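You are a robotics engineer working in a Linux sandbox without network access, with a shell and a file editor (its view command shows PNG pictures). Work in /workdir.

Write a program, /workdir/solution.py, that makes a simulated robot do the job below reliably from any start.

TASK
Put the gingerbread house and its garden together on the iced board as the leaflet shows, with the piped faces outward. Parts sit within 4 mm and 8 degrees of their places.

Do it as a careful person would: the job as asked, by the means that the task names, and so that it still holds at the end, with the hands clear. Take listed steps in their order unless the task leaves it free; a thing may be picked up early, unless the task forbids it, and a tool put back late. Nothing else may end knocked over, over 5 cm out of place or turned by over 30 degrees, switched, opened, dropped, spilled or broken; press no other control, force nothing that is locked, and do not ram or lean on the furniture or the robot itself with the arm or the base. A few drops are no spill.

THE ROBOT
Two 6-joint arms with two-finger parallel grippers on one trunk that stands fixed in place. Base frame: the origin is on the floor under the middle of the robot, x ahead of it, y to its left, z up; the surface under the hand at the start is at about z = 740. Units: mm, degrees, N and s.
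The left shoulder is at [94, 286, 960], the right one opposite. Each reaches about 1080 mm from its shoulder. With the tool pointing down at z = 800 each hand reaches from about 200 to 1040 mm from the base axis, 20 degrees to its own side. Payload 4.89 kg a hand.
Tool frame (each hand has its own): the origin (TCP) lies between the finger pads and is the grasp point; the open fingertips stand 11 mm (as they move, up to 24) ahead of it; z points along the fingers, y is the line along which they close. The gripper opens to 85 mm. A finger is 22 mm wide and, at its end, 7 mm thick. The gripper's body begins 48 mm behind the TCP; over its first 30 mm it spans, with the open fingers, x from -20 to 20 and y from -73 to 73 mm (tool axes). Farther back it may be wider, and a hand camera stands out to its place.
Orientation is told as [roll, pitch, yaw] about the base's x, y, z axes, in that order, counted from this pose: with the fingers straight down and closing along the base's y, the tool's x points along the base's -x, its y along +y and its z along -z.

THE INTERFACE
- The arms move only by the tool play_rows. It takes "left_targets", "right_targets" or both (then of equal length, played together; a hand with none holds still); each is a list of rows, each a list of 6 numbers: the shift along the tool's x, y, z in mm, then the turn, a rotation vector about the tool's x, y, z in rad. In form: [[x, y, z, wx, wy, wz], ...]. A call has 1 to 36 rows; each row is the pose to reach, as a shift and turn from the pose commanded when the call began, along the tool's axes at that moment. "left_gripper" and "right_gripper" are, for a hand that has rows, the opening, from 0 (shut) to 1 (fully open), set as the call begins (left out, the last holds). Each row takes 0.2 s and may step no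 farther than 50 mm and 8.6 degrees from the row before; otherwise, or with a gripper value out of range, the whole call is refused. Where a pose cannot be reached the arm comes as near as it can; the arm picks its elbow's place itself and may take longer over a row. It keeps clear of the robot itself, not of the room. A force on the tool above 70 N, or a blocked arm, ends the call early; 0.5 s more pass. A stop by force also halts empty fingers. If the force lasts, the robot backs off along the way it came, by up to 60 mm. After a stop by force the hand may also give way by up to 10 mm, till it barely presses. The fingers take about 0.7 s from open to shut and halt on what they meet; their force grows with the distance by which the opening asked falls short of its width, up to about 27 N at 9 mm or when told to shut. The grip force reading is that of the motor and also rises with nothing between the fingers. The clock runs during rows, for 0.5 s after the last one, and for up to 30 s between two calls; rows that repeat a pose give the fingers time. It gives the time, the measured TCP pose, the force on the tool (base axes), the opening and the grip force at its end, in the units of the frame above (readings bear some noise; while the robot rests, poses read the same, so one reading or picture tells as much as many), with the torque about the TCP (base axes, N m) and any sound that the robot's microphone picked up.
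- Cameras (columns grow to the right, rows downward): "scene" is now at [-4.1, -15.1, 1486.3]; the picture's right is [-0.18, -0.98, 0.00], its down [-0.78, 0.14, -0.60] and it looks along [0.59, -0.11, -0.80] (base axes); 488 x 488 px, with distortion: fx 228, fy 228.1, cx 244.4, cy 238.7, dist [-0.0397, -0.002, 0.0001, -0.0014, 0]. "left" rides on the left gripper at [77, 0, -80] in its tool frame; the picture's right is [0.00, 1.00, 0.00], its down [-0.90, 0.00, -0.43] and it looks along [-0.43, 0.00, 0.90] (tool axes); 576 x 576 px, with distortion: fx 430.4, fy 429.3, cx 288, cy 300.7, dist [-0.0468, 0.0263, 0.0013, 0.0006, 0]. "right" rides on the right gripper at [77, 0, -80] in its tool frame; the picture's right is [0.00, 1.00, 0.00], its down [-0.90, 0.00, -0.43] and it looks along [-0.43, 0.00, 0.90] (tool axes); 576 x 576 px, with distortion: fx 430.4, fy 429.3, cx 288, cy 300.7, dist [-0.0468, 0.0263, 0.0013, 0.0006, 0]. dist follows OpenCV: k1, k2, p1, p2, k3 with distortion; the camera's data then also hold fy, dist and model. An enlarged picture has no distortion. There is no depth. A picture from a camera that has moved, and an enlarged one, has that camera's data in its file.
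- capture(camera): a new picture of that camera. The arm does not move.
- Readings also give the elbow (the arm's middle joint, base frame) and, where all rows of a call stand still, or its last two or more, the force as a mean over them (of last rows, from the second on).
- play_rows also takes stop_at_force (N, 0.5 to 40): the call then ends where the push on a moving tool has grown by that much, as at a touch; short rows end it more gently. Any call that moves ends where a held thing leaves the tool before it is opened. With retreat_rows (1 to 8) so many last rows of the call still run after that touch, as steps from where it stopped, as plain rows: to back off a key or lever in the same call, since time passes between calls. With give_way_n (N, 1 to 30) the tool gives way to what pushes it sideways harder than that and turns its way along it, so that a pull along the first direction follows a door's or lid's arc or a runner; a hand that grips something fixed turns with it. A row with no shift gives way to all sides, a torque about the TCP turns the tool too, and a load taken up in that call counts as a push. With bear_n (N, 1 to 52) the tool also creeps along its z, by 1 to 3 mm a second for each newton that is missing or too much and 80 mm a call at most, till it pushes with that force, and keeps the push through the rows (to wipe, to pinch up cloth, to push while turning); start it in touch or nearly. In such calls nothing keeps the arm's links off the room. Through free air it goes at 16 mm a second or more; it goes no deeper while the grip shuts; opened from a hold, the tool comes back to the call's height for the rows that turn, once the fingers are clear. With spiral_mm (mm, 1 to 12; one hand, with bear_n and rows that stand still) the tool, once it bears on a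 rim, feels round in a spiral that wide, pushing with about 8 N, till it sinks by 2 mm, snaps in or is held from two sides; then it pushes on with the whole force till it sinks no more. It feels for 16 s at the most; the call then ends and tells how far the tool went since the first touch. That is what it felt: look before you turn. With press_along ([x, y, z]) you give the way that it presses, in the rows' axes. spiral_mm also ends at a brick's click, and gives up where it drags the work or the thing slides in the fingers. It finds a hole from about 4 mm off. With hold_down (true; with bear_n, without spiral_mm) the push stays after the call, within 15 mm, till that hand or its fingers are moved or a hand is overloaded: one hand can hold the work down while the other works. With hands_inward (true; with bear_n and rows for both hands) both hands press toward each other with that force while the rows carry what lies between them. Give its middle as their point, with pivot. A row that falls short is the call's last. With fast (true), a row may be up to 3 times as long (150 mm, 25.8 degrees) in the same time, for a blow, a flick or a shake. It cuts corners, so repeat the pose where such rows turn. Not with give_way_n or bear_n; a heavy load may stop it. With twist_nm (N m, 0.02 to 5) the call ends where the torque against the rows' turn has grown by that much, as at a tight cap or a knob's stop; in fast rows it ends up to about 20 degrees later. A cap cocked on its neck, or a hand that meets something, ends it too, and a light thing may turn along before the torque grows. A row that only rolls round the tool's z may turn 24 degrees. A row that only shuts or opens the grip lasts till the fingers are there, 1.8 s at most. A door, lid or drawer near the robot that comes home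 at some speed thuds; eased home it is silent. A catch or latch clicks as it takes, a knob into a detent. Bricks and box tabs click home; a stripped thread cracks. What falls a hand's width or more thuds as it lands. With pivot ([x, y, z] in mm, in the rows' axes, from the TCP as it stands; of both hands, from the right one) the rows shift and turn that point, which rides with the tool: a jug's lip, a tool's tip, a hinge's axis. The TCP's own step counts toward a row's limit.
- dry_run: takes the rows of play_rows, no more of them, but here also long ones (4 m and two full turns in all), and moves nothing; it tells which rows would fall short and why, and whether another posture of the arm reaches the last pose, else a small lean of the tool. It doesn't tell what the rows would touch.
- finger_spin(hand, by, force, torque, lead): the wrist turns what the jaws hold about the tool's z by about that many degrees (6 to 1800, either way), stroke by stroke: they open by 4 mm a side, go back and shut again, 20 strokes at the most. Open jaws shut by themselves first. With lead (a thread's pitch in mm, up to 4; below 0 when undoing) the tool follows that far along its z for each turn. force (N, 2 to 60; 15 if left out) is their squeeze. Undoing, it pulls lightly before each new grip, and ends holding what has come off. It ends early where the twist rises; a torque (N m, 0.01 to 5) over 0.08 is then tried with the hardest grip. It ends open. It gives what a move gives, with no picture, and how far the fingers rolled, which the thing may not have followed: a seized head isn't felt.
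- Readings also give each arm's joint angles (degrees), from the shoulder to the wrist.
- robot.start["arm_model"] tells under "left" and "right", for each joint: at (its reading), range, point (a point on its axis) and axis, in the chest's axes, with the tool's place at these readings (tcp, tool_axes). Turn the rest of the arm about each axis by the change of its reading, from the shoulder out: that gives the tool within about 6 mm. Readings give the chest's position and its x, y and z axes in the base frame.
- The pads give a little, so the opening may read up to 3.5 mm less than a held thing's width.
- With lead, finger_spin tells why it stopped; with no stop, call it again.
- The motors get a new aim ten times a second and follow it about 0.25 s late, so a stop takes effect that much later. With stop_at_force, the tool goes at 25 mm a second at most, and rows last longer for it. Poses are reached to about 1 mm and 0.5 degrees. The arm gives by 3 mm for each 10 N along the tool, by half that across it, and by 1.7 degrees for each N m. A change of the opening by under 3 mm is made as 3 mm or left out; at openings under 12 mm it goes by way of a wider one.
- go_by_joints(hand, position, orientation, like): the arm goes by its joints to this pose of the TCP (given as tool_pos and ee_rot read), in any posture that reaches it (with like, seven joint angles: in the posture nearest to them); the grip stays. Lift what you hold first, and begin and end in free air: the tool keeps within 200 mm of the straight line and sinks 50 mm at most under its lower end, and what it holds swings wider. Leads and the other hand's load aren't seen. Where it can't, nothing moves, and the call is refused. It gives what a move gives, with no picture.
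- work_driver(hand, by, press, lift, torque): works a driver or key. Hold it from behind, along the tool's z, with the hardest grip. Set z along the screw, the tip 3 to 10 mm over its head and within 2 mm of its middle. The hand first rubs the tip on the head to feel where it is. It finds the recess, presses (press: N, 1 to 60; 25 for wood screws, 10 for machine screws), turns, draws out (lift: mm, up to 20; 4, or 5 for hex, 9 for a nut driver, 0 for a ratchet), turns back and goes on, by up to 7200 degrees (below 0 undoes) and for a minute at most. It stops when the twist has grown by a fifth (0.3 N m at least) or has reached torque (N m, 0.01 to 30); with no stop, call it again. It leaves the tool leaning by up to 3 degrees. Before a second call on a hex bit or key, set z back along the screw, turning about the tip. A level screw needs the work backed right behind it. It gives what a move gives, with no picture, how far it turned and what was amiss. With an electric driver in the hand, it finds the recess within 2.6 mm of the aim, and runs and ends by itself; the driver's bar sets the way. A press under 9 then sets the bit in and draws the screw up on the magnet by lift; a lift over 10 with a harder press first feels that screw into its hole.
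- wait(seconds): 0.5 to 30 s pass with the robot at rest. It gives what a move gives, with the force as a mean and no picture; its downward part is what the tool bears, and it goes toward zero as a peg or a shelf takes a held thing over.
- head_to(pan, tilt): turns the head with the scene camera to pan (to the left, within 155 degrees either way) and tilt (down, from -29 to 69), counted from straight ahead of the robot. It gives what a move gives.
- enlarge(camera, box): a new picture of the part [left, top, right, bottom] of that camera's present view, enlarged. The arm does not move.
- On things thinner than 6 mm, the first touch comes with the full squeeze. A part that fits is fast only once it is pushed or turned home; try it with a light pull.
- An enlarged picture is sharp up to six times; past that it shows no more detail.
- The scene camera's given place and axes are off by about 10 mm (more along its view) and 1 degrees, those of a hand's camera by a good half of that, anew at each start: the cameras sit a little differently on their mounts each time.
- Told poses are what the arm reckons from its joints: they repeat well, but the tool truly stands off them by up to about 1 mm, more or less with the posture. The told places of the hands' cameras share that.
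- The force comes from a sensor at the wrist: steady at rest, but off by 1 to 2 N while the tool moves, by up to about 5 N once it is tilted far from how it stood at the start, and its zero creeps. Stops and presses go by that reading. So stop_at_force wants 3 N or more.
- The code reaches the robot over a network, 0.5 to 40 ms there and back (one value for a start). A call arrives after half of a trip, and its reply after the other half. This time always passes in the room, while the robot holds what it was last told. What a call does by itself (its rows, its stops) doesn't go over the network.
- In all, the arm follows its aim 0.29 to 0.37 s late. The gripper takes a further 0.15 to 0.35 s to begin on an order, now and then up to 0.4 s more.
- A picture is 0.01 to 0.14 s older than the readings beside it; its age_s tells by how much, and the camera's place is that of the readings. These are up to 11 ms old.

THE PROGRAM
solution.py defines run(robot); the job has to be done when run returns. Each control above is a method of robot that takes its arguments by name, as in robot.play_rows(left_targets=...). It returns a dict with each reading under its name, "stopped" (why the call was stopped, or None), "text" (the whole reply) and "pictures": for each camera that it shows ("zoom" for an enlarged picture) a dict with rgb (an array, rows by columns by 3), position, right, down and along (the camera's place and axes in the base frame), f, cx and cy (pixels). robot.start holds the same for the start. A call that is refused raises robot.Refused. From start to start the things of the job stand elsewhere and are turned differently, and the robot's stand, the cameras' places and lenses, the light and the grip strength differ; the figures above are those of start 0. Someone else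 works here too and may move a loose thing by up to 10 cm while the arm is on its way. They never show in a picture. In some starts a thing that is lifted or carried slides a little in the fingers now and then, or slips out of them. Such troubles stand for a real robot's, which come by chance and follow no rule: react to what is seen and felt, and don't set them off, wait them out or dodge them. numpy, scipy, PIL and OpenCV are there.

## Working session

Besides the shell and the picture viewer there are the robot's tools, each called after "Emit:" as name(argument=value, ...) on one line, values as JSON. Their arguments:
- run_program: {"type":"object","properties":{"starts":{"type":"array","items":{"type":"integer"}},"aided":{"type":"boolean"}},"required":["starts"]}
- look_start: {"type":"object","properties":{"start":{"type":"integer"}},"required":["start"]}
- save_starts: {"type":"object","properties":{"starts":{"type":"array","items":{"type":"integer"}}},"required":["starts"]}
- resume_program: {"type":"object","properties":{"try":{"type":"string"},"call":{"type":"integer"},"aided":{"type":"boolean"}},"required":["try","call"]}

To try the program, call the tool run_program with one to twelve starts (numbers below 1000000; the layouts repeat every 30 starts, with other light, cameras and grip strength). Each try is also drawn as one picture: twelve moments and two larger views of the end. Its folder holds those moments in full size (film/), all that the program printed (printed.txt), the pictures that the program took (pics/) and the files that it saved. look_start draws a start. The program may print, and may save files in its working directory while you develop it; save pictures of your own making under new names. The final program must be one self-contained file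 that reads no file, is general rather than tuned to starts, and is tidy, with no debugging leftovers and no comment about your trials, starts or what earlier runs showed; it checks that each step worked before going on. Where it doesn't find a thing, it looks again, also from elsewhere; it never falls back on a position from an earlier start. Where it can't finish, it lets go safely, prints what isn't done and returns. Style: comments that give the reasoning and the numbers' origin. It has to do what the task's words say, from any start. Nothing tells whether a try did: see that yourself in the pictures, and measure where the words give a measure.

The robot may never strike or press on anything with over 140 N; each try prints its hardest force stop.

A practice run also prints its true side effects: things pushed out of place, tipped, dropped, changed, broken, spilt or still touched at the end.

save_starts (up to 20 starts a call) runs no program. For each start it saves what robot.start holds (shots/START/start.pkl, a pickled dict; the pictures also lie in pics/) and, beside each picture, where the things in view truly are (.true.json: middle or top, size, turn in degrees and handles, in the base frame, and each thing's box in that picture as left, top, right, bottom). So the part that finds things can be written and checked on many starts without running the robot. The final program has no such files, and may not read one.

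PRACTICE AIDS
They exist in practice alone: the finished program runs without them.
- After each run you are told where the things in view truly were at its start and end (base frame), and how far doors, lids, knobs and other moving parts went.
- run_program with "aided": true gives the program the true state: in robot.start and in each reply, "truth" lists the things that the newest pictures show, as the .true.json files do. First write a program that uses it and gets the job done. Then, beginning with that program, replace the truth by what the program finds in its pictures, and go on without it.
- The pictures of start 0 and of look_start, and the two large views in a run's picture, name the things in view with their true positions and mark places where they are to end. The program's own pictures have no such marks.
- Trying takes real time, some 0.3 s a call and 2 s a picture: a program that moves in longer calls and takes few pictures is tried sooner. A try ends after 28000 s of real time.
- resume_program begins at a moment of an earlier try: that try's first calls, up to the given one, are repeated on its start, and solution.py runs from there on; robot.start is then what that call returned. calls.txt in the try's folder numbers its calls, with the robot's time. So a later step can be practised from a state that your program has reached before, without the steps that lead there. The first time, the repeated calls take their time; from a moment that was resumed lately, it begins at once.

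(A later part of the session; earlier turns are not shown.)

```bash
cd /workdir && cat src/a_geom.py src/b_model.py
```

```text
import collections
import functools
import heapq
import itertools

import cv2
import numpy as np
from scipy.spatial import ConvexHull
from scipy.spatial.transform import Rotation

# ------------------------------------------------------------------ geometry
# Lengths are in mm and angles in degrees. A pose is a 4 x 4 matrix.

X, Y, Z = np.eye(3)


def unit(v):
    v = np.asarray(v, float)
    return v / np.maximum(np.linalg.norm(v, axis=-1, keepdims=True), 1e-9)


def cross(a, b):
    """As numpy's, which is slow on small arrays."""
    return a[..., [1, 2, 0]] * b[..., [2, 0, 1]] - a[..., [2, 0, 1]] * b[..., [1, 2, 0]]


def frame(axes=np.eye(3), at=(0, 0, 0)):
    pose = np.eye(4)
    pose[:3, :3], pose[:3, 3] = axes, at
    return pose


def shift(*v):
    return frame(at=np.ravel(v))


def turn(axis, angle):
    return frame(Rotation.from_rotvec(np.radians(angle) * np.asarray(axis, float)).as_matrix())


def turn_between(a, b):
    """The least turn that takes one unit vector to another."""
    return turn(unit(np.cross(a, b)), np.degrees(np.arccos(np.clip(a @ b, -1, 1))))


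def inv(pose):
    return frame(pose[:3, :3].T, -pose[:3, :3].T @ pose[:3, 3])


def apply(pose, points):
    return np.asarray(points, float) @ pose[:3, :3].T + pose[:3, 3]


def from_step(v):
    """The pose of a shift (mm) and a rotation vector (rad)."""
    return frame(Rotation.from_rotvec(v[3:]).as_matrix(), v[:3])


def to_step(pose):
    return np.r_[pose[:3, 3], Rotation.from_matrix(pose[:3, :3]).as_rotvec()]


def gap(a, b):
    """Distance and angle between two poses."""
    step = to_step(inv(a) @ b)
    return np.linalg.norm(step[:3]), np.degrees(np.linalg.norm(step[3:]))


def heading(angle):
    return np.multiply.outer(np.cos(np.radians(angle)), X) + np.multiply.outer(np.sin(np.radians(angle)), Y)


def bearing(v):
    return np.degrees(np.arctan2(v[1], v[0]))


class Solid:
    """A convex piece of one material: its face planes, and samples along its edges."""

    def __init__(self, corners, material, spacing=4.0, fitted=True):
        self.corners, self.material = np.array(corners, float), material
        hull = ConvexHull(self.corners)
        self.planes = hull.equations[np.unique(hull.equations.round(5), axis=0, return_index=True)[1]]
        samples = []  # point, direction, and the normals of the two faces that meet there
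        for i, face in enumerate(hull.simplices):
            for k, j in enumerate(hull.neighbors[i]):
                first, second = hull.equations[[i, j], :3]
                if fitted and i < j and first @ second < 0.9999:
                    a, b = self.corners[np.delete(face, k)]
                    n = max(1, round(np.linalg.norm(b - a) / spacing))
                    samples += [[a + (b - a) * (m + 0.5) / n, unit(b - a), first, second] for m in range(n)]
        self.edges = np.array(samples).reshape(-1, 4, 3)


def block(xs, ys, zs, material, **options):
    return Solid(list(itertools.product(xs, ys, zs)), material, **options)


def slab(outline, material, **options):
    """A piece of a biscuit: a convex outline in x and z, 7 mm thick along y."""
    return Solid([(x, y, z) for x, z in outline for y in (-3.5, 3.5)], material, **options)


def rod(a, b, radius, material, sides=16, **options):
    a, b = np.array(a, float), np.array(b, float)
    u = unit(np.cross(b - a, [0.36, 0.48, 0.8]))
    v = unit(np.cross(b - a, u))
    angles = np.arange(sides) * 2 * np.pi / sides
    ring = radius * (np.outer(np.cos(angles), u) + np.outer(np.sin(angles), v))
    return Solid(np.r_[a + ring, b + ring], material, **options)


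class Body:
    """A rigid thing. It rides on its carrier, if it has one; in a hand, its pose is in that tool's frame.

    Marks are thin solids that only lend their outlines to the fit and hide nothing.
    """

    def __init__(self, name, solids, marks=(), pose=None, hand=None):
        self.name, self.solids, self.marks = name, solids, marks
        self.set(pose, hand=hand)
        most = max(len(s.planes) for s in solids)
        self.planes = np.array([np.resize(s.planes, (most, 4)) for s in solids], np.float32)
        self.materials = np.array([s.material for s in solids], "U8")
        drawn = [*solids, *marks]
        self.edges = np.concatenate([s.edges for s in drawn])
        self.edge_materials = np.repeat([s.material for s in drawn], [len(s.edges) for s in drawn])
        self.corners = np.concatenate([s.corners for s in solids])
        self.middle = (self.corners.min(0) + self.corners.max(0)) / 2
        self.half = self.corners.max(0) - self.middle
        self.radius = np.linalg.norm(self.corners - self.middle, axis=1).max()

    @property
    def pose(self):
        if self.carrier is None:
            return self.local
        return None if self.carrier.local is None else self.carrier.local @ self.local

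    def set(self, pose, carrier=None, hand=None, pivot=(0, 0, 0)):
        """`pivot` is the point of the body about which it may have turned."""
        self.pivot = shift(pivot)
        self.local, self.carrier, self.hand = inv(carrier.pose) @ pose if carrier else pose, carrier, hand

    def double(self, pose):
        """The same shape at another pose."""
        return Body(self.name, self.solids, pose=pose)

    def distance(self, points):
        """How far points in the body's frame lie outside it; somewhat too little beside a sharp edge."""
        least = np.full(len(points), np.inf)
        for solid in self.solids:
            least = np.minimum(least, (solid.planes[:, :3] @ points.T + solid.planes[:, 3:]).max(0))
        return least

    def cast(self, origin, rays):
        """For unit rays in the body's frame: the distance to the first solid hit, and its material."""
        distance, material = np.full(len(rays), np.inf), np.full(len(rays), "", "U8")
        near = np.linalg.norm(np.cross(self.middle - origin, rays), axis=1) < self.radius
        if near.any():
            normals = self.planes[..., :3]
            height = (normals @ origin + self.planes[..., 3]).astype(np.float32)
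            rate = np.tensordot(rays[near].astype(np.float32), normals, (1, 2))
            t = -height / np.where(np.abs(rate) < 1e-7, 1e-7, rate)
            enter = np.where(rate <= -1e-7, t, 0).max(2)
            leave = np.where(rate > -1e-7, t, np.inf).min(2)
            enter = np.where((0 < enter) & (enter < leave), enter, np.inf)
            distance[near], material[near] = enter.min(1), self.materials[enter.argmin(1)]
        return distance, material


# -------------------------------------------------------------------- models
# Sizes were measured on enlarged pictures of the kit. Every thing has z up and its front (the piped face,
# the garden, the leaflet's print) toward -y; the origin is in the middle of its underside.

TABLE = 740.0
FLOOR = 16.0          # the top of the icing sheet over the table
RACK_FLOOR = 10.0
HOUSE = 30.0          # y of the house's middle on the board
GABLE_SLOT = 40.0     # the walls' slots lie this far either side of their middle
APEX = 124.8          # the gables' height; they slope at 45 degrees down to their hooks
ROOF = 94.0           # a roof's length down the slope
HOOK = 95.3           # from a gable's apex down the slope to the hook that stops the roof
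BALL = 11.5           # a lollipop's radius
STICK = 48.5          # from the middle of the ball to the tip of the stick
LYING = turn(Y, -80)  # a lollipop that rests on its ball and its tip, with the stick along x


def mirrored(outline):
    return [outline, [(-x, z) for x, z in outline]]


def rectangle(left, right, bottom, top):
    return [(left, bottom), (right, bottom), (right, top), (left, top)]


def wall_solids():
    pieces = [rectangle(-60, 60, 0, 34.5), [(-35.7, 34.5), (35.7, 34.5), (35.7, 66), (33.4, 70), (-33.4, 70), (-35.7, 66)],
              *mirrored([(44.3, 34.5), (60, 34.5), (60, 70), (46.6, 70), (44.3, 66)])]
    return [slab(piece, "biscuit", spacing=2.5) for piece in pieces]


def gable_solids():
    pieces = [[(-33.4, 0), (33.4, 0), (35.7, 4), (35.7, 35.8), (-35.7, 35.8), (-35.7, 4)],
              *mirrored([(46.6, 0), (58, 0), (58, 35.8), (44.3, 35.8), (44.3, 4)]),
              [(-58, 35.8), (58, 35.8), (73.4, 51.4), (0, APEX), (-73.4, 51.4)],
              *mirrored([(67.4, 57.4), (73.4, 51.4), (79, 57.1), (73, 63.1)])]
    return [slab(piece, "biscuit", spacing=2.5) for piece in pieces]


def roof_solids():
    return [slab(rectangle(-65, 65, 0, ROOF), "biscuit", spacing=2.5)]


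def tree_solids(height):
    tier = (height - 14) / 3
    pieces = [rectangle(-9.8, 9.8, 0, 14)]
    for i, (lower, upper) in enumerate(((23, 10.4), (17.8, 6.7), (12.7, 0.05))):
        z = 14 + i * tier
        pieces.append([(-lower, z), (lower, z), (upper, z + tier), (-upper, z + tier)])
    return [slab(piece, "green", spacing=2) for piece in pieces]


def fence_solids():
    pickets = [[(x - 7, 0), (x + 7, 0), (x + 7, 30), (x, 36), (x - 7, 30)] for x in (-21, -7, 7, 21)]
    return [slab(picket, "biscuit", spacing=2) for picket in pickets]


def candy_solids():
    """The candy stick; its origin is in its middle."""
    return [rod((-60, 0, 0), (60, 0, 0), 5, "sugar", spacing=2)]


def lollipop_solids(colour):
    """A lollipop; its origin is in the middle of the ball, and the stick points along -z."""
    k = np.arange(150) + 0.5
    height, angle = 1 - 2 * k / len(k), k * np.pi * (3 - 5 ** 0.5)
    ball = np.c_[np.sqrt(1 - height ** 2) * np.cos(angle), np.sqrt(1 - height ** 2) * np.sin(angle), height]
    stick = np.r_[ring(0, 0, 1 - BALL, 3, 16), ring(0, 0, 1.3 - STICK, 3, 16), ring(0, 0, -STICK, 1.7, 16)]
    return [Solid(ball * (BALL + 0.1), colour), Solid(stick, "stick", spacing=1.5)]


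def piped(a, b, width):
    """A round-topped ridge of icing on the board. Shadows blur its foot and ends, so only its top is fitted."""
    a, b = np.array([*a, 0.0]), np.array([*b, 0.0])
    across, radius = np.cross(Z, unit(b - a)), width / 2
    profile = [(-radius, FLOOR), (radius, FLOOR)]
    profile += [(radius * np.cos(t), 26.1 - radius + radius * np.sin(t)) for t in np.linspace(0, np.pi, 9)]
    ridge = Solid([end + across * x + Z * z for end in (a, b) for x, z in profile], "icing", spacing=2.5)
    ridge.edges = ridge.edges[(np.abs(ridge.edges[:, 1] @ unit(b - a)) > 0.99) & (ridge.edges[:, 0, 2] > FLOOR + 1)]
    return ridge


def ring(x, y, z, radius, sides=24):
    return heading(np.arange(sides) * 360 / sides) * radius + (x, y, z)


def disc(x, y, z, radius, material):
    return Solid(np.r_[ring(x, y, z - 0.02, radius), ring(x, y, z, radius)], material)


def make_board():
    solids = [block((-130, 130), (-105, 105), (0, FLOOR), "silver", fitted=False)]
    marks = [block((-128.3, 128.3), (-103.3, 103.3), (FLOOR - 0.02, FLOOR), "sheet")]
    for x, y, half in ((-98, -50, 13.1), (98, -50, 13.1), (0, -82, 31.1)):  # sockets of the trees and the fence
        for side in (-1, 1):
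            solids.append(piped((x - half + 4, y + side * 6.65), (x + half - 4, y + side * 6.65), 5))
            solids.append(piped((x + side * half, y - 6.5), (x + side * half, y + 6.5), 5))
    for side, other in itertools.product((-1, 1), repeat=2):  # the walls' grooves, and the beads at their ends
        x, y = side * GABLE_SLOT, HOUSE + other * 65.2
        solids.append(piped((x + other * 7.15, HOUSE - 25), (x + other * 7.15, HOUSE + 25), 5.7))
        solids.append(Solid(np.r_[ring(x, y, FLOOR, 4, 12), ring(x, y, 21.5, 4, 12), ring(x, y, 24.1, 1.5, 12)],
                            "bead", fitted=False))
    for x in (-53, 53):  # the lollipops' sockets; a chamfer 1.8 mm wide leads into each hole
        solids.append(rod((x, -80, FLOOR), (x, -80, 28.2), 10, "socket", fitted=False))
        marks += [disc(x, -80, 30, 10, "rim"), disc(x, -80, 28.3, 3.4, "hole")]
    return Body("board", solids, marks)


class Rack(Body):
    """A wooden base with a pair of rails along x for each slot."""

    def __init__(self, name, half_x, half_y, half_rail, slots, solids=(), marks=()):
        rails = [block((-half_rail, half_rail), (y + side * 4.6, y + side * 10.6), (RACK_FLOOR, 22), "wood",
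                       fitted=False) for y in slots for side in (-1, 1)]
        super().__init__(name, [block((-half_x, half_x), (-half_y, half_y), (0, RACK_FLOOR), "wood"), *rails, *solids],
                         marks)
        self.slots = slots


def make_house_rack():
    return Rack("house rack", 75, 115, 65, (-90, -30, 30, 90))


def make_garden_rack():
    solids, marks = [], []
    for side in (-1, 1):  # two holders for lollipops, and the candy stick's cradle
        solids.append(rod((side * 40, -60, RACK_FLOOR), (side * 40, -60, 23), 9, "wood", fitted=False))
        marks += [disc(side * 40, -60, 24, 9, "rim"), disc(side * 40, -60, 23.2, 3.45, "hole")]
        solids.append(block((side * 31, side * 39), (-125, -105), (RACK_FLOOR, 25), "wood", fitted=False))
    return Rack("garden rack", 100, 140, 75, (0, 60, 120), solids, marks)


def make_leaflet():
    profile = [(-96, 0), (-93, 0), (54, 262), (55.5, 264.5), (57.5, 264.5), (58.5, 262)]
    panel = Solid([(x, y, z) for x in (-210, 210) for y, z in profile], "paper", 8)
    props = [Solid([(x + d, y, z) for d in (-1, 1) for y, z in ((-90, 2), (70, 2), (30, 212))], "paper", fitted=False)
             for x in (-126, 126)]
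    # Its larger pictures, by their places across and up the panel, are easier to see than its edges.
    pictures = [rectangle(56.5, 143.5, 7.5, 78.5), rectangle(32, 98, 127, 161),
                [(-88.5, 86.5), (-70.5, 62), (-77.5, 47.5), (-97.5, 31), (-121, 40), (-126, 55)]]
    pictures += [[(u - 19, v), (u + 3, v + 21), (u + 19, v), (u, v - 20)]
                 for u, v in ((-149, 131), (-45, 138), (158, 138), (54, 227), (157, 227))]
    marks = [Solid([(u, 0.497 * v - 96 - d, 0.868 * v) for u, v in picture for d in (0, 0.02)], "ink", 6)
             for picture in pictures]
    return Body("leaflet", [panel, block((-210, 210), (-96, 96), (0, 1.5), "paper", spacing=8), *props], marks)


class Part(Body):
    """A piece of the kit: where its rack holds it at first, and where the leaflet puts it on the board."""

    def __init__(self, name, kind, solids, rack=None, racked=None, place=None):
        super().__init__(name, solids, pose=racked)
        self.kind, self.carrier, self.place, self.grasp, self.fallen = kind, rack, place, None, False
        self.biscuit = kind not in ("candy", "lollipop")

    def hold(self):
        """The grasp in which the part now truly lies."""
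        return self.grasp._replace(tool=inv(self.pose))

    def upended(self, pose):
        return pose @ shift(self.middle) @ turn(Y, 180) @ shift(-self.middle)

    def thin(self, thickness):
        """A biscuit keeps the dent of a hard grip, and then shows thinner all over."""
        self.edges[:, 0, 1] = self.edges[:, 0, 1].clip(-thickness / 2, thickness / 2)
        self.planes[np.abs(self.planes[..., 1]) > 0.99, 3] = -self.edges[:, 0, 1].max()

    def astray(self, pose, place):
        """How far a pose is from a place, as a share of the 4 mm or 8 degrees that the task allows."""
        distance = np.linalg.norm(apply(pose, self.middle) - apply(place, self.middle))
        axis = {"candy": 0, "lollipop": 2}.get(self.kind)  # these are round about an axis
        angle = gap(pose, place)[1] if axis is None else np.degrees(np.arccos(min(abs(pose[:, axis] @ place[:, axis]), 1)))
        return max(distance / 4, angle / 8)


def make_parts(house_rack, garden_rack):
    """The parts in the order of the leaflet's steps 2 to 8. Left and right are as seen from the garden."""
    def slot(x, y):
        return shift(x, y, RACK_FLOOR)

    def stand(x, y, angle=0):
        return shift(x, y, FLOOR) @ turn(Z, angle)

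    def slope(side):
        return shift(0, HOUSE, FLOOR + APEX) @ turn(Z, 90 * side) @ turn(X, -45) @ shift(0, -3.5, -HOOK)

    ridge = shift(0, HOUSE, FLOOR + APEX + (5 + ROOF - HOOK) * 2 ** 0.5) @ turn(Z, 90)  # in the V between the roofs' edges
    return [
        Part("right wall", "wall", wall_solids(), house_rack, slot(0, -90), stand(40, HOUSE, 90)),
        Part("left wall", "wall", wall_solids(), house_rack, slot(0, -30), stand(-40, HOUSE, -90)),
        Part("door gable", "gable", gable_solids(), house_rack, slot(0, 30), stand(0, HOUSE - GABLE_SLOT)),
        Part("window gable", "gable", gable_solids(), house_rack, slot(0, 90), stand(0, HOUSE + GABLE_SLOT, 180)),
        Part("right roof", "roof", roof_solids(), garden_rack, slot(0, 60), slope(1)),
        Part("left roof", "roof", roof_solids(), garden_rack, slot(0, 120), slope(-1)),
        Part("candy stick", "candy", candy_solids(), garden_rack, shift(0, -115, 25), ridge),
        Part("tall tree", "tree", tree_solids(88), garden_rack, slot(-70, 0), stand(-98, -50)),
        Part("short tree", "tree", tree_solids(60), garden_rack, slot(70, 0), stand(98, -50)),
        Part("fence", "fence", fence_solids(), garden_rack, slot(0, 0), stand(0, -82)),
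        Part("red lollipop", "lollipop", lollipop_solids("red"), place=shift(-53, -80, FLOOR + STICK)),
        Part("yellow lollipop", "lollipop", lollipop_solids("yellow"), place=shift(53, -80, FLOOR + STICK)),
    ]
```

```bash
cd /workdir && cat src/d_arm.py; cat src/e_plan.py | head -220
```

```text
# ---------------------------------------------------------- arms and grippers
# Link lengths are those of robot.start["arm_model"]; the joint that never moves is left out.

HANDS = ("left", "right")
OTHER = {"left": "right", "right": "left"}
UPPER_ARM, FOREARM, WRIST, HAND_LENGTH, OFFSET = 425.0, 392.0, 100.0, 242.0, 134.0
DOWN = np.diag([-1.0, 1.0, -1.0])  # the tool's axes at roll = pitch = yaw = 0
# Inside the joints' ranges, and clear of the stretched elbow and the straight wrist, where the arm is hard to steer.
JOINT_LOW = np.array([-120, -60, 8, -55, 22, -173.5])
JOINT_HIGH = np.array([120, 105, 150, 200, 158, 173.5])
# The hand camera in the tool frame: the picture's right, down and view, and its place.
CAMERA = frame(np.array([[0, 1, 0], [-0.9018, 0, -0.4322], [-0.4322, 0, 0.9018]]).T, (76.9, 0, -79.1))


def shoulder_of(hand):
    return np.array([60.0, -420.0 if hand == "right" else 420.0, 960.0])


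def dot(a, b):
    return np.einsum("...i,...i", a, b)


def joints_for(hand, tools):
    """Joint angles (..., 6) with the elbow up for tool poses (..., 4, 4); NaN where the arm is too short."""
    side = 1 if hand == "right" else -1
    x, z = tools[..., :3, 0], tools[..., :3, 2]
    wrist = tools[..., :3, 3] - HAND_LENGTH * z - shoulder_of(hand)
    with np.errstate(invalid="ignore"):
        swing = np.arctan2(wrist[..., 1], wrist[..., 0])
        swing = swing - np.arcsin(OFFSET * side / np.linalg.norm(wrist[..., :2], axis=-1))
        out = np.stack([np.cos(swing), np.sin(swing), 0 * swing], -1)
        across = cross(Z, out)
        link = unit(cross(z, across))
        forearm_end = wrist - WRIST * link
        far, high = dot(forearm_end, out), forearm_end[..., 2]
        elbow = np.arccos((far ** 2 + high ** 2 - UPPER_ARM ** 2 - FOREARM ** 2) / (2 * UPPER_ARM * FOREARM))
    lift = np.arctan2(far, high) - np.arctan2(FOREARM * np.sin(elbow), UPPER_ARM + FOREARM * np.cos(elbow))
    nod = lift + elbow - np.arctan2(-link[..., 2], dot(link, out))
    lean = np.arccos(np.clip(side * dot(z, across), -1, 1))
    roll = side * np.arctan2(-dot(x, cross(z, link)), -dot(x, link))
    return np.degrees(np.stack([side * swing, lift, elbow, nod, lean, roll], -1))


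def in_range(joints):
    return np.all((joints >= JOINT_LOW) & (joints <= JOINT_HIGH), -1)


def skeleton(hand, joints):
    """Tool poses, and the arm's links as (start, end, radius), for joint angles (..., 6)."""
    side = 1 if hand == "right" else -1
    swing, lift, elbow, nod, lean, roll = np.moveaxis(np.radians(joints)[..., None], -2, 0)
    out = np.cos(swing) * X + np.sin(side * swing) * Y
    across = side * cross(Z, out)
    pitch = lift + elbow - nod
    link = out * np.cos(pitch) - Z * np.sin(pitch)
    z = across * np.cos(lean) - (Z * np.cos(pitch) + out * np.sin(pitch)) * np.sin(lean)
    x = -link * np.cos(roll) - cross(z, link) * np.sin(side * roll)
    root = shoulder_of(hand) + 0 * out
    bend = root + UPPER_ARM * (out * np.sin(lift) + Z * np.cos(lift))
    end = bend + FOREARM * (out * np.sin(lift + elbow) + Z * np.cos(lift + elbow))
    wrist = end + OFFSET * across + WRIST * link
    tools = np.tile(np.eye(4), (*x.shape[:-1], 1, 1))
    tools[..., :3, :] = np.stack([x, cross(z, x), z, wrist + HAND_LENGTH * z], -1)
    links = [(root + 138 * across, bend + 138 * across, 50), (bend + 147 * across, bend + 27 * across, 58),
             (bend + 7 * across, end + 7 * across, 39), (end - 13 * across, end + OFFSET * across, 41),
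             (end + OFFSET * across - 20 * link, wrist, 41), (wrist - 20 * z, wrist + 105 * z, 41)]
    return tools, links


def tip_reach(opening):
    """How far the fingertips stand ahead of the TCP: they swing on 57.5 mm links, from 11 when open to 24."""
    return np.sqrt(57.5 ** 2 - (opening / 2 - 5.7) ** 2) - 33.1


def fingers(opening):
    """Both fingers with their links, as measured on pictures of one hand taken by the other."""
    def bar(a, b, half_width):
        return [(x, y + 6.5 * np.cos(t), z + 6.5 * np.sin(t))
                for x in (-half_width, half_width) for y, z in (a, b) for t in np.arange(8) * np.pi / 4]

    face, tip, crank = opening / 2, tip_reach(opening), np.radians(39 - 45.8 * opening / 85)
    knuckle = (30.6 + 31.7 * np.cos(crank), -83.5 + 31.7 * np.sin(crank))
    bone = ((7.5, 7, 6), (7.5, 12.5, 8), (13.5, 31, 48), (13.5, 31, 56), (13.5, 2, 50))
    finger = [list(itertools.product((-11, 11), (face, face + 7), (tip - 37.5, tip))),
              [(side * x, face + y, tip - z) for x, y, z in bone for side in (-1, 1)],
              bar((face + 25.5, tip - 51), knuckle, 14), bar((13.2, -77.5), (face + 7.5, tip - 44.5), 19.5),
              bar((30.6, -83.5), knuckle, 6)]
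    return [np.multiply(piece, (1, side, 1)) for piece in finger for side in (-1, 1)]


@functools.lru_cache(None)
def gripper(opening, hand=None):
    """The fingers with the palm, the plug on its one side, the camera on the other, and the wrist's flange."""
    pieces = [[(x, side * y, z) for x in (-16, 16) for side in (-1, 1) for y, z in ((14, -48), (43, -78), (38, -100))],
              list(itertools.product((-56, -30), (-17, 17), (-121, -83))),
              [(x, y, z) for y in (-14, 14) for x, z in ((86, -83), (62, -94), (37, -126), (73, -118), (98, -105))]]
    solids = [Solid(piece, "gripper", fitted=False) for piece in fingers(opening) + pieces]
    solids.append(rod((0, 0, -100), (0, 0, -165), 39, "gripper", fitted=False))
    return Body("gripper", solids, pose=np.eye(4), hand=hand)


def arm_at(hand, tool):
    """The arm's links, for what they hide in a picture."""
    links = skeleton(hand, np.nan_to_num(joints_for(hand, tool)))[1]
    return Body("arm", [rod(a + unit(a - b) * r, b + unit(b - a) * r / 2, r, "arm", 8, fitted=False) for a, b, r in links],
                pose=np.eye(4))


@functools.lru_cache(None)
def skin(body):
    """Points about 6 mm apart on a body's surface, with all its corners."""
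    points = [body.corners]
    for solid in body.solids:
        for a, b, c in solid.corners[ConvexHull(solid.corners).simplices]:
            u, v = np.meshgrid(*(np.linspace(0, 1, int(np.linalg.norm(p - a) / 3) + 2) for p in (b, c)))
            points.append((a + u[..., None] * (b - a) + v[..., None] * (c - a))[u + v <= 1.001])
    points = np.concatenate(points)
    kept = np.unique(np.round(points / 6), axis=0, return_index=True)[1]
    return points[np.union1d(kept, np.arange(len(body.corners)))]


def clearance(points, radius, bodies, far):
    """The least gap of balls of a radius (one, or one each) to the table and the bodies, up to `far`."""
    radius = np.broadcast_to(radius, points.shape[:-1]).ravel()
    points = np.ascontiguousarray(points.reshape(-1, 3).T)  # numpy is much faster along rows
    least = min(far, np.min(points[2] - radius) - TABLE)
    if not bodies:
        return least
    poses = np.array([body.pose for body in bodies])
    middles = np.einsum("nij,nj->ni", poses[:, :3, :3], [body.middle for body in bodies]) + poses[:, :3, 3]
    spans = np.einsum("nij,nj->ni", np.abs(poses[:, :3, :3]), [body.half for body in bodies])
    apart = np.maximum(points.min(1) - middles - spans, middles - spans - points.max(1)).max(1) - radius.max()
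    for i in np.argsort(apart):
        if apart[i] >= least or least < -3:
            break
        body, local = bodies[i], poses[i, :3, :3].T @ (points - poses[i, :3, 3:])
        near = (np.abs(local - body.middle[:, None]) - body.half[:, None]).max(0) - radius < least
        if near.any():
            least = min(least, np.min(body.distance(local[:, near].T) - radius[near]))
    return least


def arm_clearance(hand, joints, bodies, far):
    """The least gap of an arm's links, taken as strings of balls, for joint angles (n, 6)."""
    centres, radii = [], []
    for (start, end, radius), count in zip(skeleton(hand, joints)[1], (16, 6, 20, 8, 6, 6)):
        centres.append(start[:, None] + (end - start)[:, None] * np.linspace(0, 1, count)[:, None])
        radii += [radius] * count
    return clearance(np.concatenate(centres, 1), np.array(radii), bodies, far)


def swept(points, poses):
    """Points (m, 3) as they stand at each of some poses (n, 4, 4)."""
    poses = np.asarray(poses)
    return points @ poses[:, :3, :3].transpose(0, 2, 1) + poses[:, None, :3, 3]


# ------------------------------------------------------------------ planning
# A part goes from rest to rest in one hand. Where no single grasp suits both its rest and its place, it is
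# set down on a rack in between and taken anew. Costs are plain scores: 1 is a slight drawback.

BACK = 55.0   # the empty hand comes and goes this far along its fingers
REGRASP = 7.0

# The tool's pose in the part's frame, the part's width between the pads, and the jaws' opening to come and go.
Grasp = collections.namedtuple("Grasp", "tool width opening cost")
# A pose of the part at rest, and the shifts (base axes) by which it leaves that pose; the first just frees it.
Seat = collections.namedtuple("Seat", "pose way cost")
Move = collections.namedtuple("Move", "hand grasp take put last")


def grasps_at(tips, width, cost, play=9):
    """The two grasps, camera on either side, whose fingertips stand at a pose with z against the approach."""
    tool = tips @ frame(DOWN) @ shift(0, 0, -tip_reach(width))
    return [Grasp(tool @ turn(Z, angle), width, width + play, cost) for angle in (0, 180)]


def rims(part, leans, step):
    """Poses on a biscuit's outline from which -z leads into it, side by side for each lean of that way."""
    for lean, aside in itertools.product(leans, range(-60, 61, step)):
        start = shift(part.middle) @ turn(Y, lean) @ shift(aside, 0, 200)
        entry = part.cast(start[:3, 3], -start[None, :3, 2])[0][0]
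        if np.isfinite(entry):
            yield lean, aside, start @ shift(0, 0, -entry)


def contact(part, tips):
    """The points of a pad that touch a biscuit's face; each stands for 4 mm2."""
    pad = apply(tips, np.mgrid[-10:11:2, 0:1, 1:37:2].reshape(3, -1).T)
    return pad[part.distance(pad) < 0]


def biscuit_grasps(part):
    """Grasps of the two faces, all round the upper outline; large pad contact near the middle is best."""
    grasps = []
    fine = part.kind == "fence"  # it has the least room, so it gets the most choice and the narrowest jaws
    for lean, _, rim in rims(part, np.arange(-60, 61, 7.5 if fine else 15), 5 if fine else 10):
        for tips in (rim @ shift(0, 0, -depth) for depth in (11, 15, 20, 26, 32)):
            touching = contact(part, tips)
            if len(touching) >= 40 and touching[:, 2].min() > 16:
                cost = (lean / 40) ** 2 + (touching[:, 0].mean() / 30) ** 2 + 150 / len(touching)
                grasps += grasps_at(tips, 7, cost, 6 if fine else 9)
    return grasps


def rim_grasps(part):
    """For a fallen biscuit: grasps of the faces from any side.

    The hand can't come in level under an overhang. It comes at a slant, and the biscuit tips up as the jaws close.
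    """
    grasps = []
    for _, aside, rim in rims(part, range(0, 360, 15), 10):
        for depth, slant in ((13, 0), (22, 0), (11, 15), (11, -15), (11, 28), (11, -28)):
            area, skew = len(contact(part, rim @ shift(0, 0, -depth))), depth * np.tan(np.radians(slant))
            if area >= 40:
                grasps += grasps_at(rim @ turn(X, slant) @ shift(0, -skew / 2, -depth), 7,
                                    (aside / 25) ** 2 + 150 / area + abs(slant) / 5, round(7 + abs(skew) / 2))
    return grasps


def edge_grasps(part):
    """For a fallen biscuit: grasps of two opposite edges, from above a face."""
    grasps = []
    for face, across, aside in itertools.product((90, -90), (0, 90), range(-40, 41, 4)):
        start = shift(part.middle) @ turn(X, face) @ turn(Z, across) @ shift(aside, 0, 0)
        points = apply(inv(start), skin(part))
        inner, outer = (points[np.abs(points[:, 0]) < half, 1] for half in (5, 12))
        # The widest place has to be in the middle of the pads, or they would squeeze the biscuit out.
        if len(inner) and 15 < np.ptp(outer) < min(np.ptp(inner) + 0.1, 76):
            for lean, depth in itertools.product((0, 15, -15, 30, -30), (1.8, 5, 10)):
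                tips = start @ shift(0, (outer.min() + outer.max()) / 2, abs(lean) / 20 - depth) @ turn(Y, lean)
                grasps += grasps_at(tips @ shift(-8 * np.sign(lean), 0, 0), np.ptp(outer).round(1),
                                    2 + (aside / 12) ** 2 + abs(lean) / 10 + 4 / depth + 40 / np.ptp(outer))
    if part.kind == "gable":  # too wide for the jaws; but one fingertip just fits into a slot, to grip the leg beside it
        for face, side, height, lean in itertools.product((90, -90), (-1, 1), (22, 14), (0, 10, -10)):
            tips = shift(side * (GABLE_SLOT + 3.5 + 9.4), 0, height) @ turn(X, face) @ turn(Z, 90) @ shift(0, 0, -1.2)
            grasps += grasps_at(tips @ turn(Y, lean) @ shift(0, 0, abs(lean) / 6), 13.7, 9 + abs(lean) / 4 - height / 10, 5.1)
    return grasps


def candy_grasps():
    """The pads' lowest corner reaches only a little past the middle, as the roofs' edges stand there."""
    grasps = []
    for x, lean, roll in itertools.product((0, -20, 20, -45, 45), range(-45, 46, 15), range(-30, 31, 15)):
        for depth, cost in ((4 + abs(lean) / 25, 0), (2.5, 4)):  # the shallow ones take it from the ground
            tips = turn(X, roll) @ shift(x, 0, -depth) @ turn(Y, lean) @ shift(-11 * np.sign(lean), 0, 0)
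            grasps += grasps_at(tips, 10, cost + (lean / 25) ** 2 + (roll / 20) ** 2 + (x / 40) ** 2)
    return grasps


def lollipop_grasps():
    """Grasps of the ball. To stand a lying lollipop up, the hand takes it at a slant, pointing along the stick."""
    grasps = []
    for lean in (0, 12, -12, 24, -24, 36, -36):
        grasps += grasps_at(turn(Y, lean) @ shift(0, 0, -14), 23, (lean / 25) ** 2)
    for swing, lean in itertools.product(range(0, 360, 15), (0, 12, 22, 30, 38, 46, 54)):
        if abs(np.sin(np.radians(swing))) < 0.9:  # else the stick would meet a pad
            # The pad's lower corner stays 2.3 mm above the ground. Shallow grasps, also with one finger
            # raised, are for a ball that lies against an edge.
            inset = (BALL - 2.3) / (np.cos(np.radians(lean)) + np.sin(np.radians(lean)))
            for roll, depth in ((0, inset), (0, 4.5), (16, 4), (-16, 4))[:4 if lean < 40 else 1]:
                tips = inv(LYING) @ turn(Z, swing) @ turn(Y, -lean) @ turn(X, roll)
                cost = 0.5 + (lean / 50) ** 2 + 4 * np.sin(np.radians(swing)) ** 2 + (3 if depth < 5 else 0)
                grasps += grasps_at(tips @ shift(11 - inset, 0, -depth), 23, cost)
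    # The nearer the stick comes to the line of sight, the more of it the ball hides from the hand's camera.
    angles = [np.degrees(np.arccos(unit(apply(grasp.tool, CAMERA[:3, 3]))[2])) for grasp in grasps]
    return [grasp._replace(cost=grasp.cost + max(55 - angle, 0) / 6) for grasp, angle in zip(grasps, angles)]


@functools.lru_cache(None)
def grasps_of(part, fallen=False):
    if part.biscuit:
        grasps = rim_grasps(part) + edge_grasps(part) if fallen else biscuit_grasps(part)
    else:
        grasps = candy_grasps() if part.kind == "candy" else lollipop_grasps()
    return [g for g in grasps if gripper(g.opening).distance(apply(inv(g.tool), skin(part))).min() > 0.5]


def straight_up(pose, height, cost=0.0):
    return Seat(pose, np.array([Z * height, Z * (height + 18)]), cost)


def lolls(part, pose):
    """Whether this is a lollipop that lies on its side."""
    return part.kind == "lollipop" and pose[2, 2] < 0.9


def seats_at(part, pose, height=17):
    """The seats that are one and the same rest, as the part's shape doesn't tell them apart."""
    pose = shift(0, 0, max(TABLE - apply(pose, part.corners)[:, 2].min(), 0)) @ pose  # if it was seen a little too low
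    if lolls(part, pose):
        side = unit(np.cross(pose[:3, 2], Z))
        pose = frame(np.c_[np.cross(side, pose[:3, 2]), side, pose[:3, 2]], pose[:3, 3])
    elif part.kind == "lollipop":
        return [straight_up(shift(pose[:3, 3]) @ turn(Z, angle), height) for angle in range(0, 360, 15)]
    if part.kind == "candy":
        side = unit(np.cross(Z, pose[:3, 0]))
        pose = frame(np.c_[pose[:3, 0], side, np.cross(pose[:3, 0], side)], pose[:3, 3])
        return [straight_up(pose @ turn(Z, end) @ turn(X, roll), height) for end in (0, 180) for roll in (0, -15, 15)]
    return [straight_up(same, height) for same in (pose, part.upended(pose))[:1 + (part.kind == "roof")]]


def final_seats(part, place):
    """How a part may be let go so that it ends at its place."""
    if part.kind == "gable":  # it comes down past the whole height of the walls
        return seats_at(part, place, 74)
    if part.kind == "candy":  # the fingers can't follow it all the way into the ridge
        return seats_at(part, shift(0, 0, 5) @ place)
    if part.kind == "roof":  # with its top raised, a finger under it clears the other roof
        return [straight_up(place @ turn(X, angle), 14, angle / 8) for angle in range(0, 25, 4)]
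    if part.kind == "fence":
        # It may come in level under the roofs' overhang, lean away from them, and drop the last few mm.
        front = -place[:3, 1] * 35
        ways = ([Z * 17, Z * 35], [Z * 17, front + Z * 17, front + Z * 50])
        return [Seat(shift(0, 0, short) @ place @ turn(X, lean), np.array(way) - Z * short,
                     (short + lean + len(way)) / 3) for short, lean, way in itertools.product((0, 4), (0, 4), ways)]
    return seats_at(part, place)


def spare_rests(part, racks, others, spots):
    """Free places where the part can wait for a new grasp: on the racks, or at bare `spots` of the table."""
    garden = racks[1].pose
    if part.kind == "lollipop":
        poses = [garden @ shift(x, -60, RACK_FLOOR + STICK) for x in (-40, 40)]
        poses += [shift(spot + Z * BALL) @ turn(Z, angle) @ LYING
                  for spot in (*apply(garden, [(0, -60, RACK_FLOOR)]), *spots) for angle in range(0, 360, 20)]
    elif part.kind == "candy":
        poses = [garden @ shift(x, y, 24) for x in (-40, 40) for y in (0, 60, 120)]
    else:
        slots = [rack.pose @ shift(x, y, RACK_FLOOR) for rack in racks for y in rack.slots
                 for x in ((0,) if part.half[0] > 30 else (-45, 0, 45))]
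        poses = [slot @ turn(Z, angle) for slot in slots for angle in (0, 180)]
    loose = [body for body in others if body not in racks]
    return [seats_at(part, pose) for pose in poses
            if clearance(apply(shift(0, 0, 9) @ pose, skin(part)), 0, loose, 8) >= 8
            and (pose[2, 2] > 0.9 or clearance(apply(shift(0, 0, 4) @ pose, skin(part)), 0, racks, 3) >= 3)]


def strain(hand, tools):
    """The cost of reaching tool poses: endless out of reach, and growing toward the joints' limits."""
    joints = joints_for(hand, tools)
    room = np.minimum(joints - JOINT_LOW, JOINT_HIGH - joints)
    return np.where(in_range(joints), np.sum((1 - room / (20, 20, 20, 20, 20, 4)).clip(0) ** 2, -1) * 2, np.inf)


def reach_costs(hand, tools, seat, shunned):
    """The costs of coming to a seat and leaving it, for tool poses in the part's frame.

    `shunned` lists the hands and tool poses at which something has gone wrong.
    """
    at = seat.pose @ tools
    costs = strain(hand, np.array([at, at @ shift(0, 0, -BACK), *(shift(v) @ at for v in seat.way)])).max(0) + seat.cost
    for tool in (tool for other, tool in shunned if other == hand):
        costs += 6 * (np.sum(((at - tool) / (0.4, 0.4, 0.4, 15)) ** 2, (1, 2)) < 1)
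    return costs


def crowding(hand, grasp, seat, others):
    """The cost of how near arm and hand come to other things at a seat, empty and loaded; endless if too near."""
    tool = seat.pose @ grasp.tool
    empty = [tool @ shift(0, 0, -back) for back in (0, 12, 30, BACK)]
    corners = np.r_[[np.zeros(3)], seat.way]
    loaded = [tool] + [shift(a + (b - a) * k) @ tool for a, b in zip(corners, corners[1:]) for k in (0.5, 1)]
    room = 8.0
    for poses, every in (([tool], 5), ([tool], 1), (empty[1:], 1), (loaded, 1)):
        points = skin(gripper(grasp.width if poses is loaded else grasp.opening))[::every]
        # The fingertips' places are known best; all behind them gets a margin.
        room = clearance(swept(points, poses), np.where(points[:, 2] > 16, 0, 1.0), others, room)
        if room < 0.5:
            return np.inf
        if every > 1:
            joints = joints_for(hand, np.array([tool, empty[-1], loaded[-1]]))
            arm = arm_clearance(hand, joints, others, 35)
            if arm < 4:
                return np.inf
```

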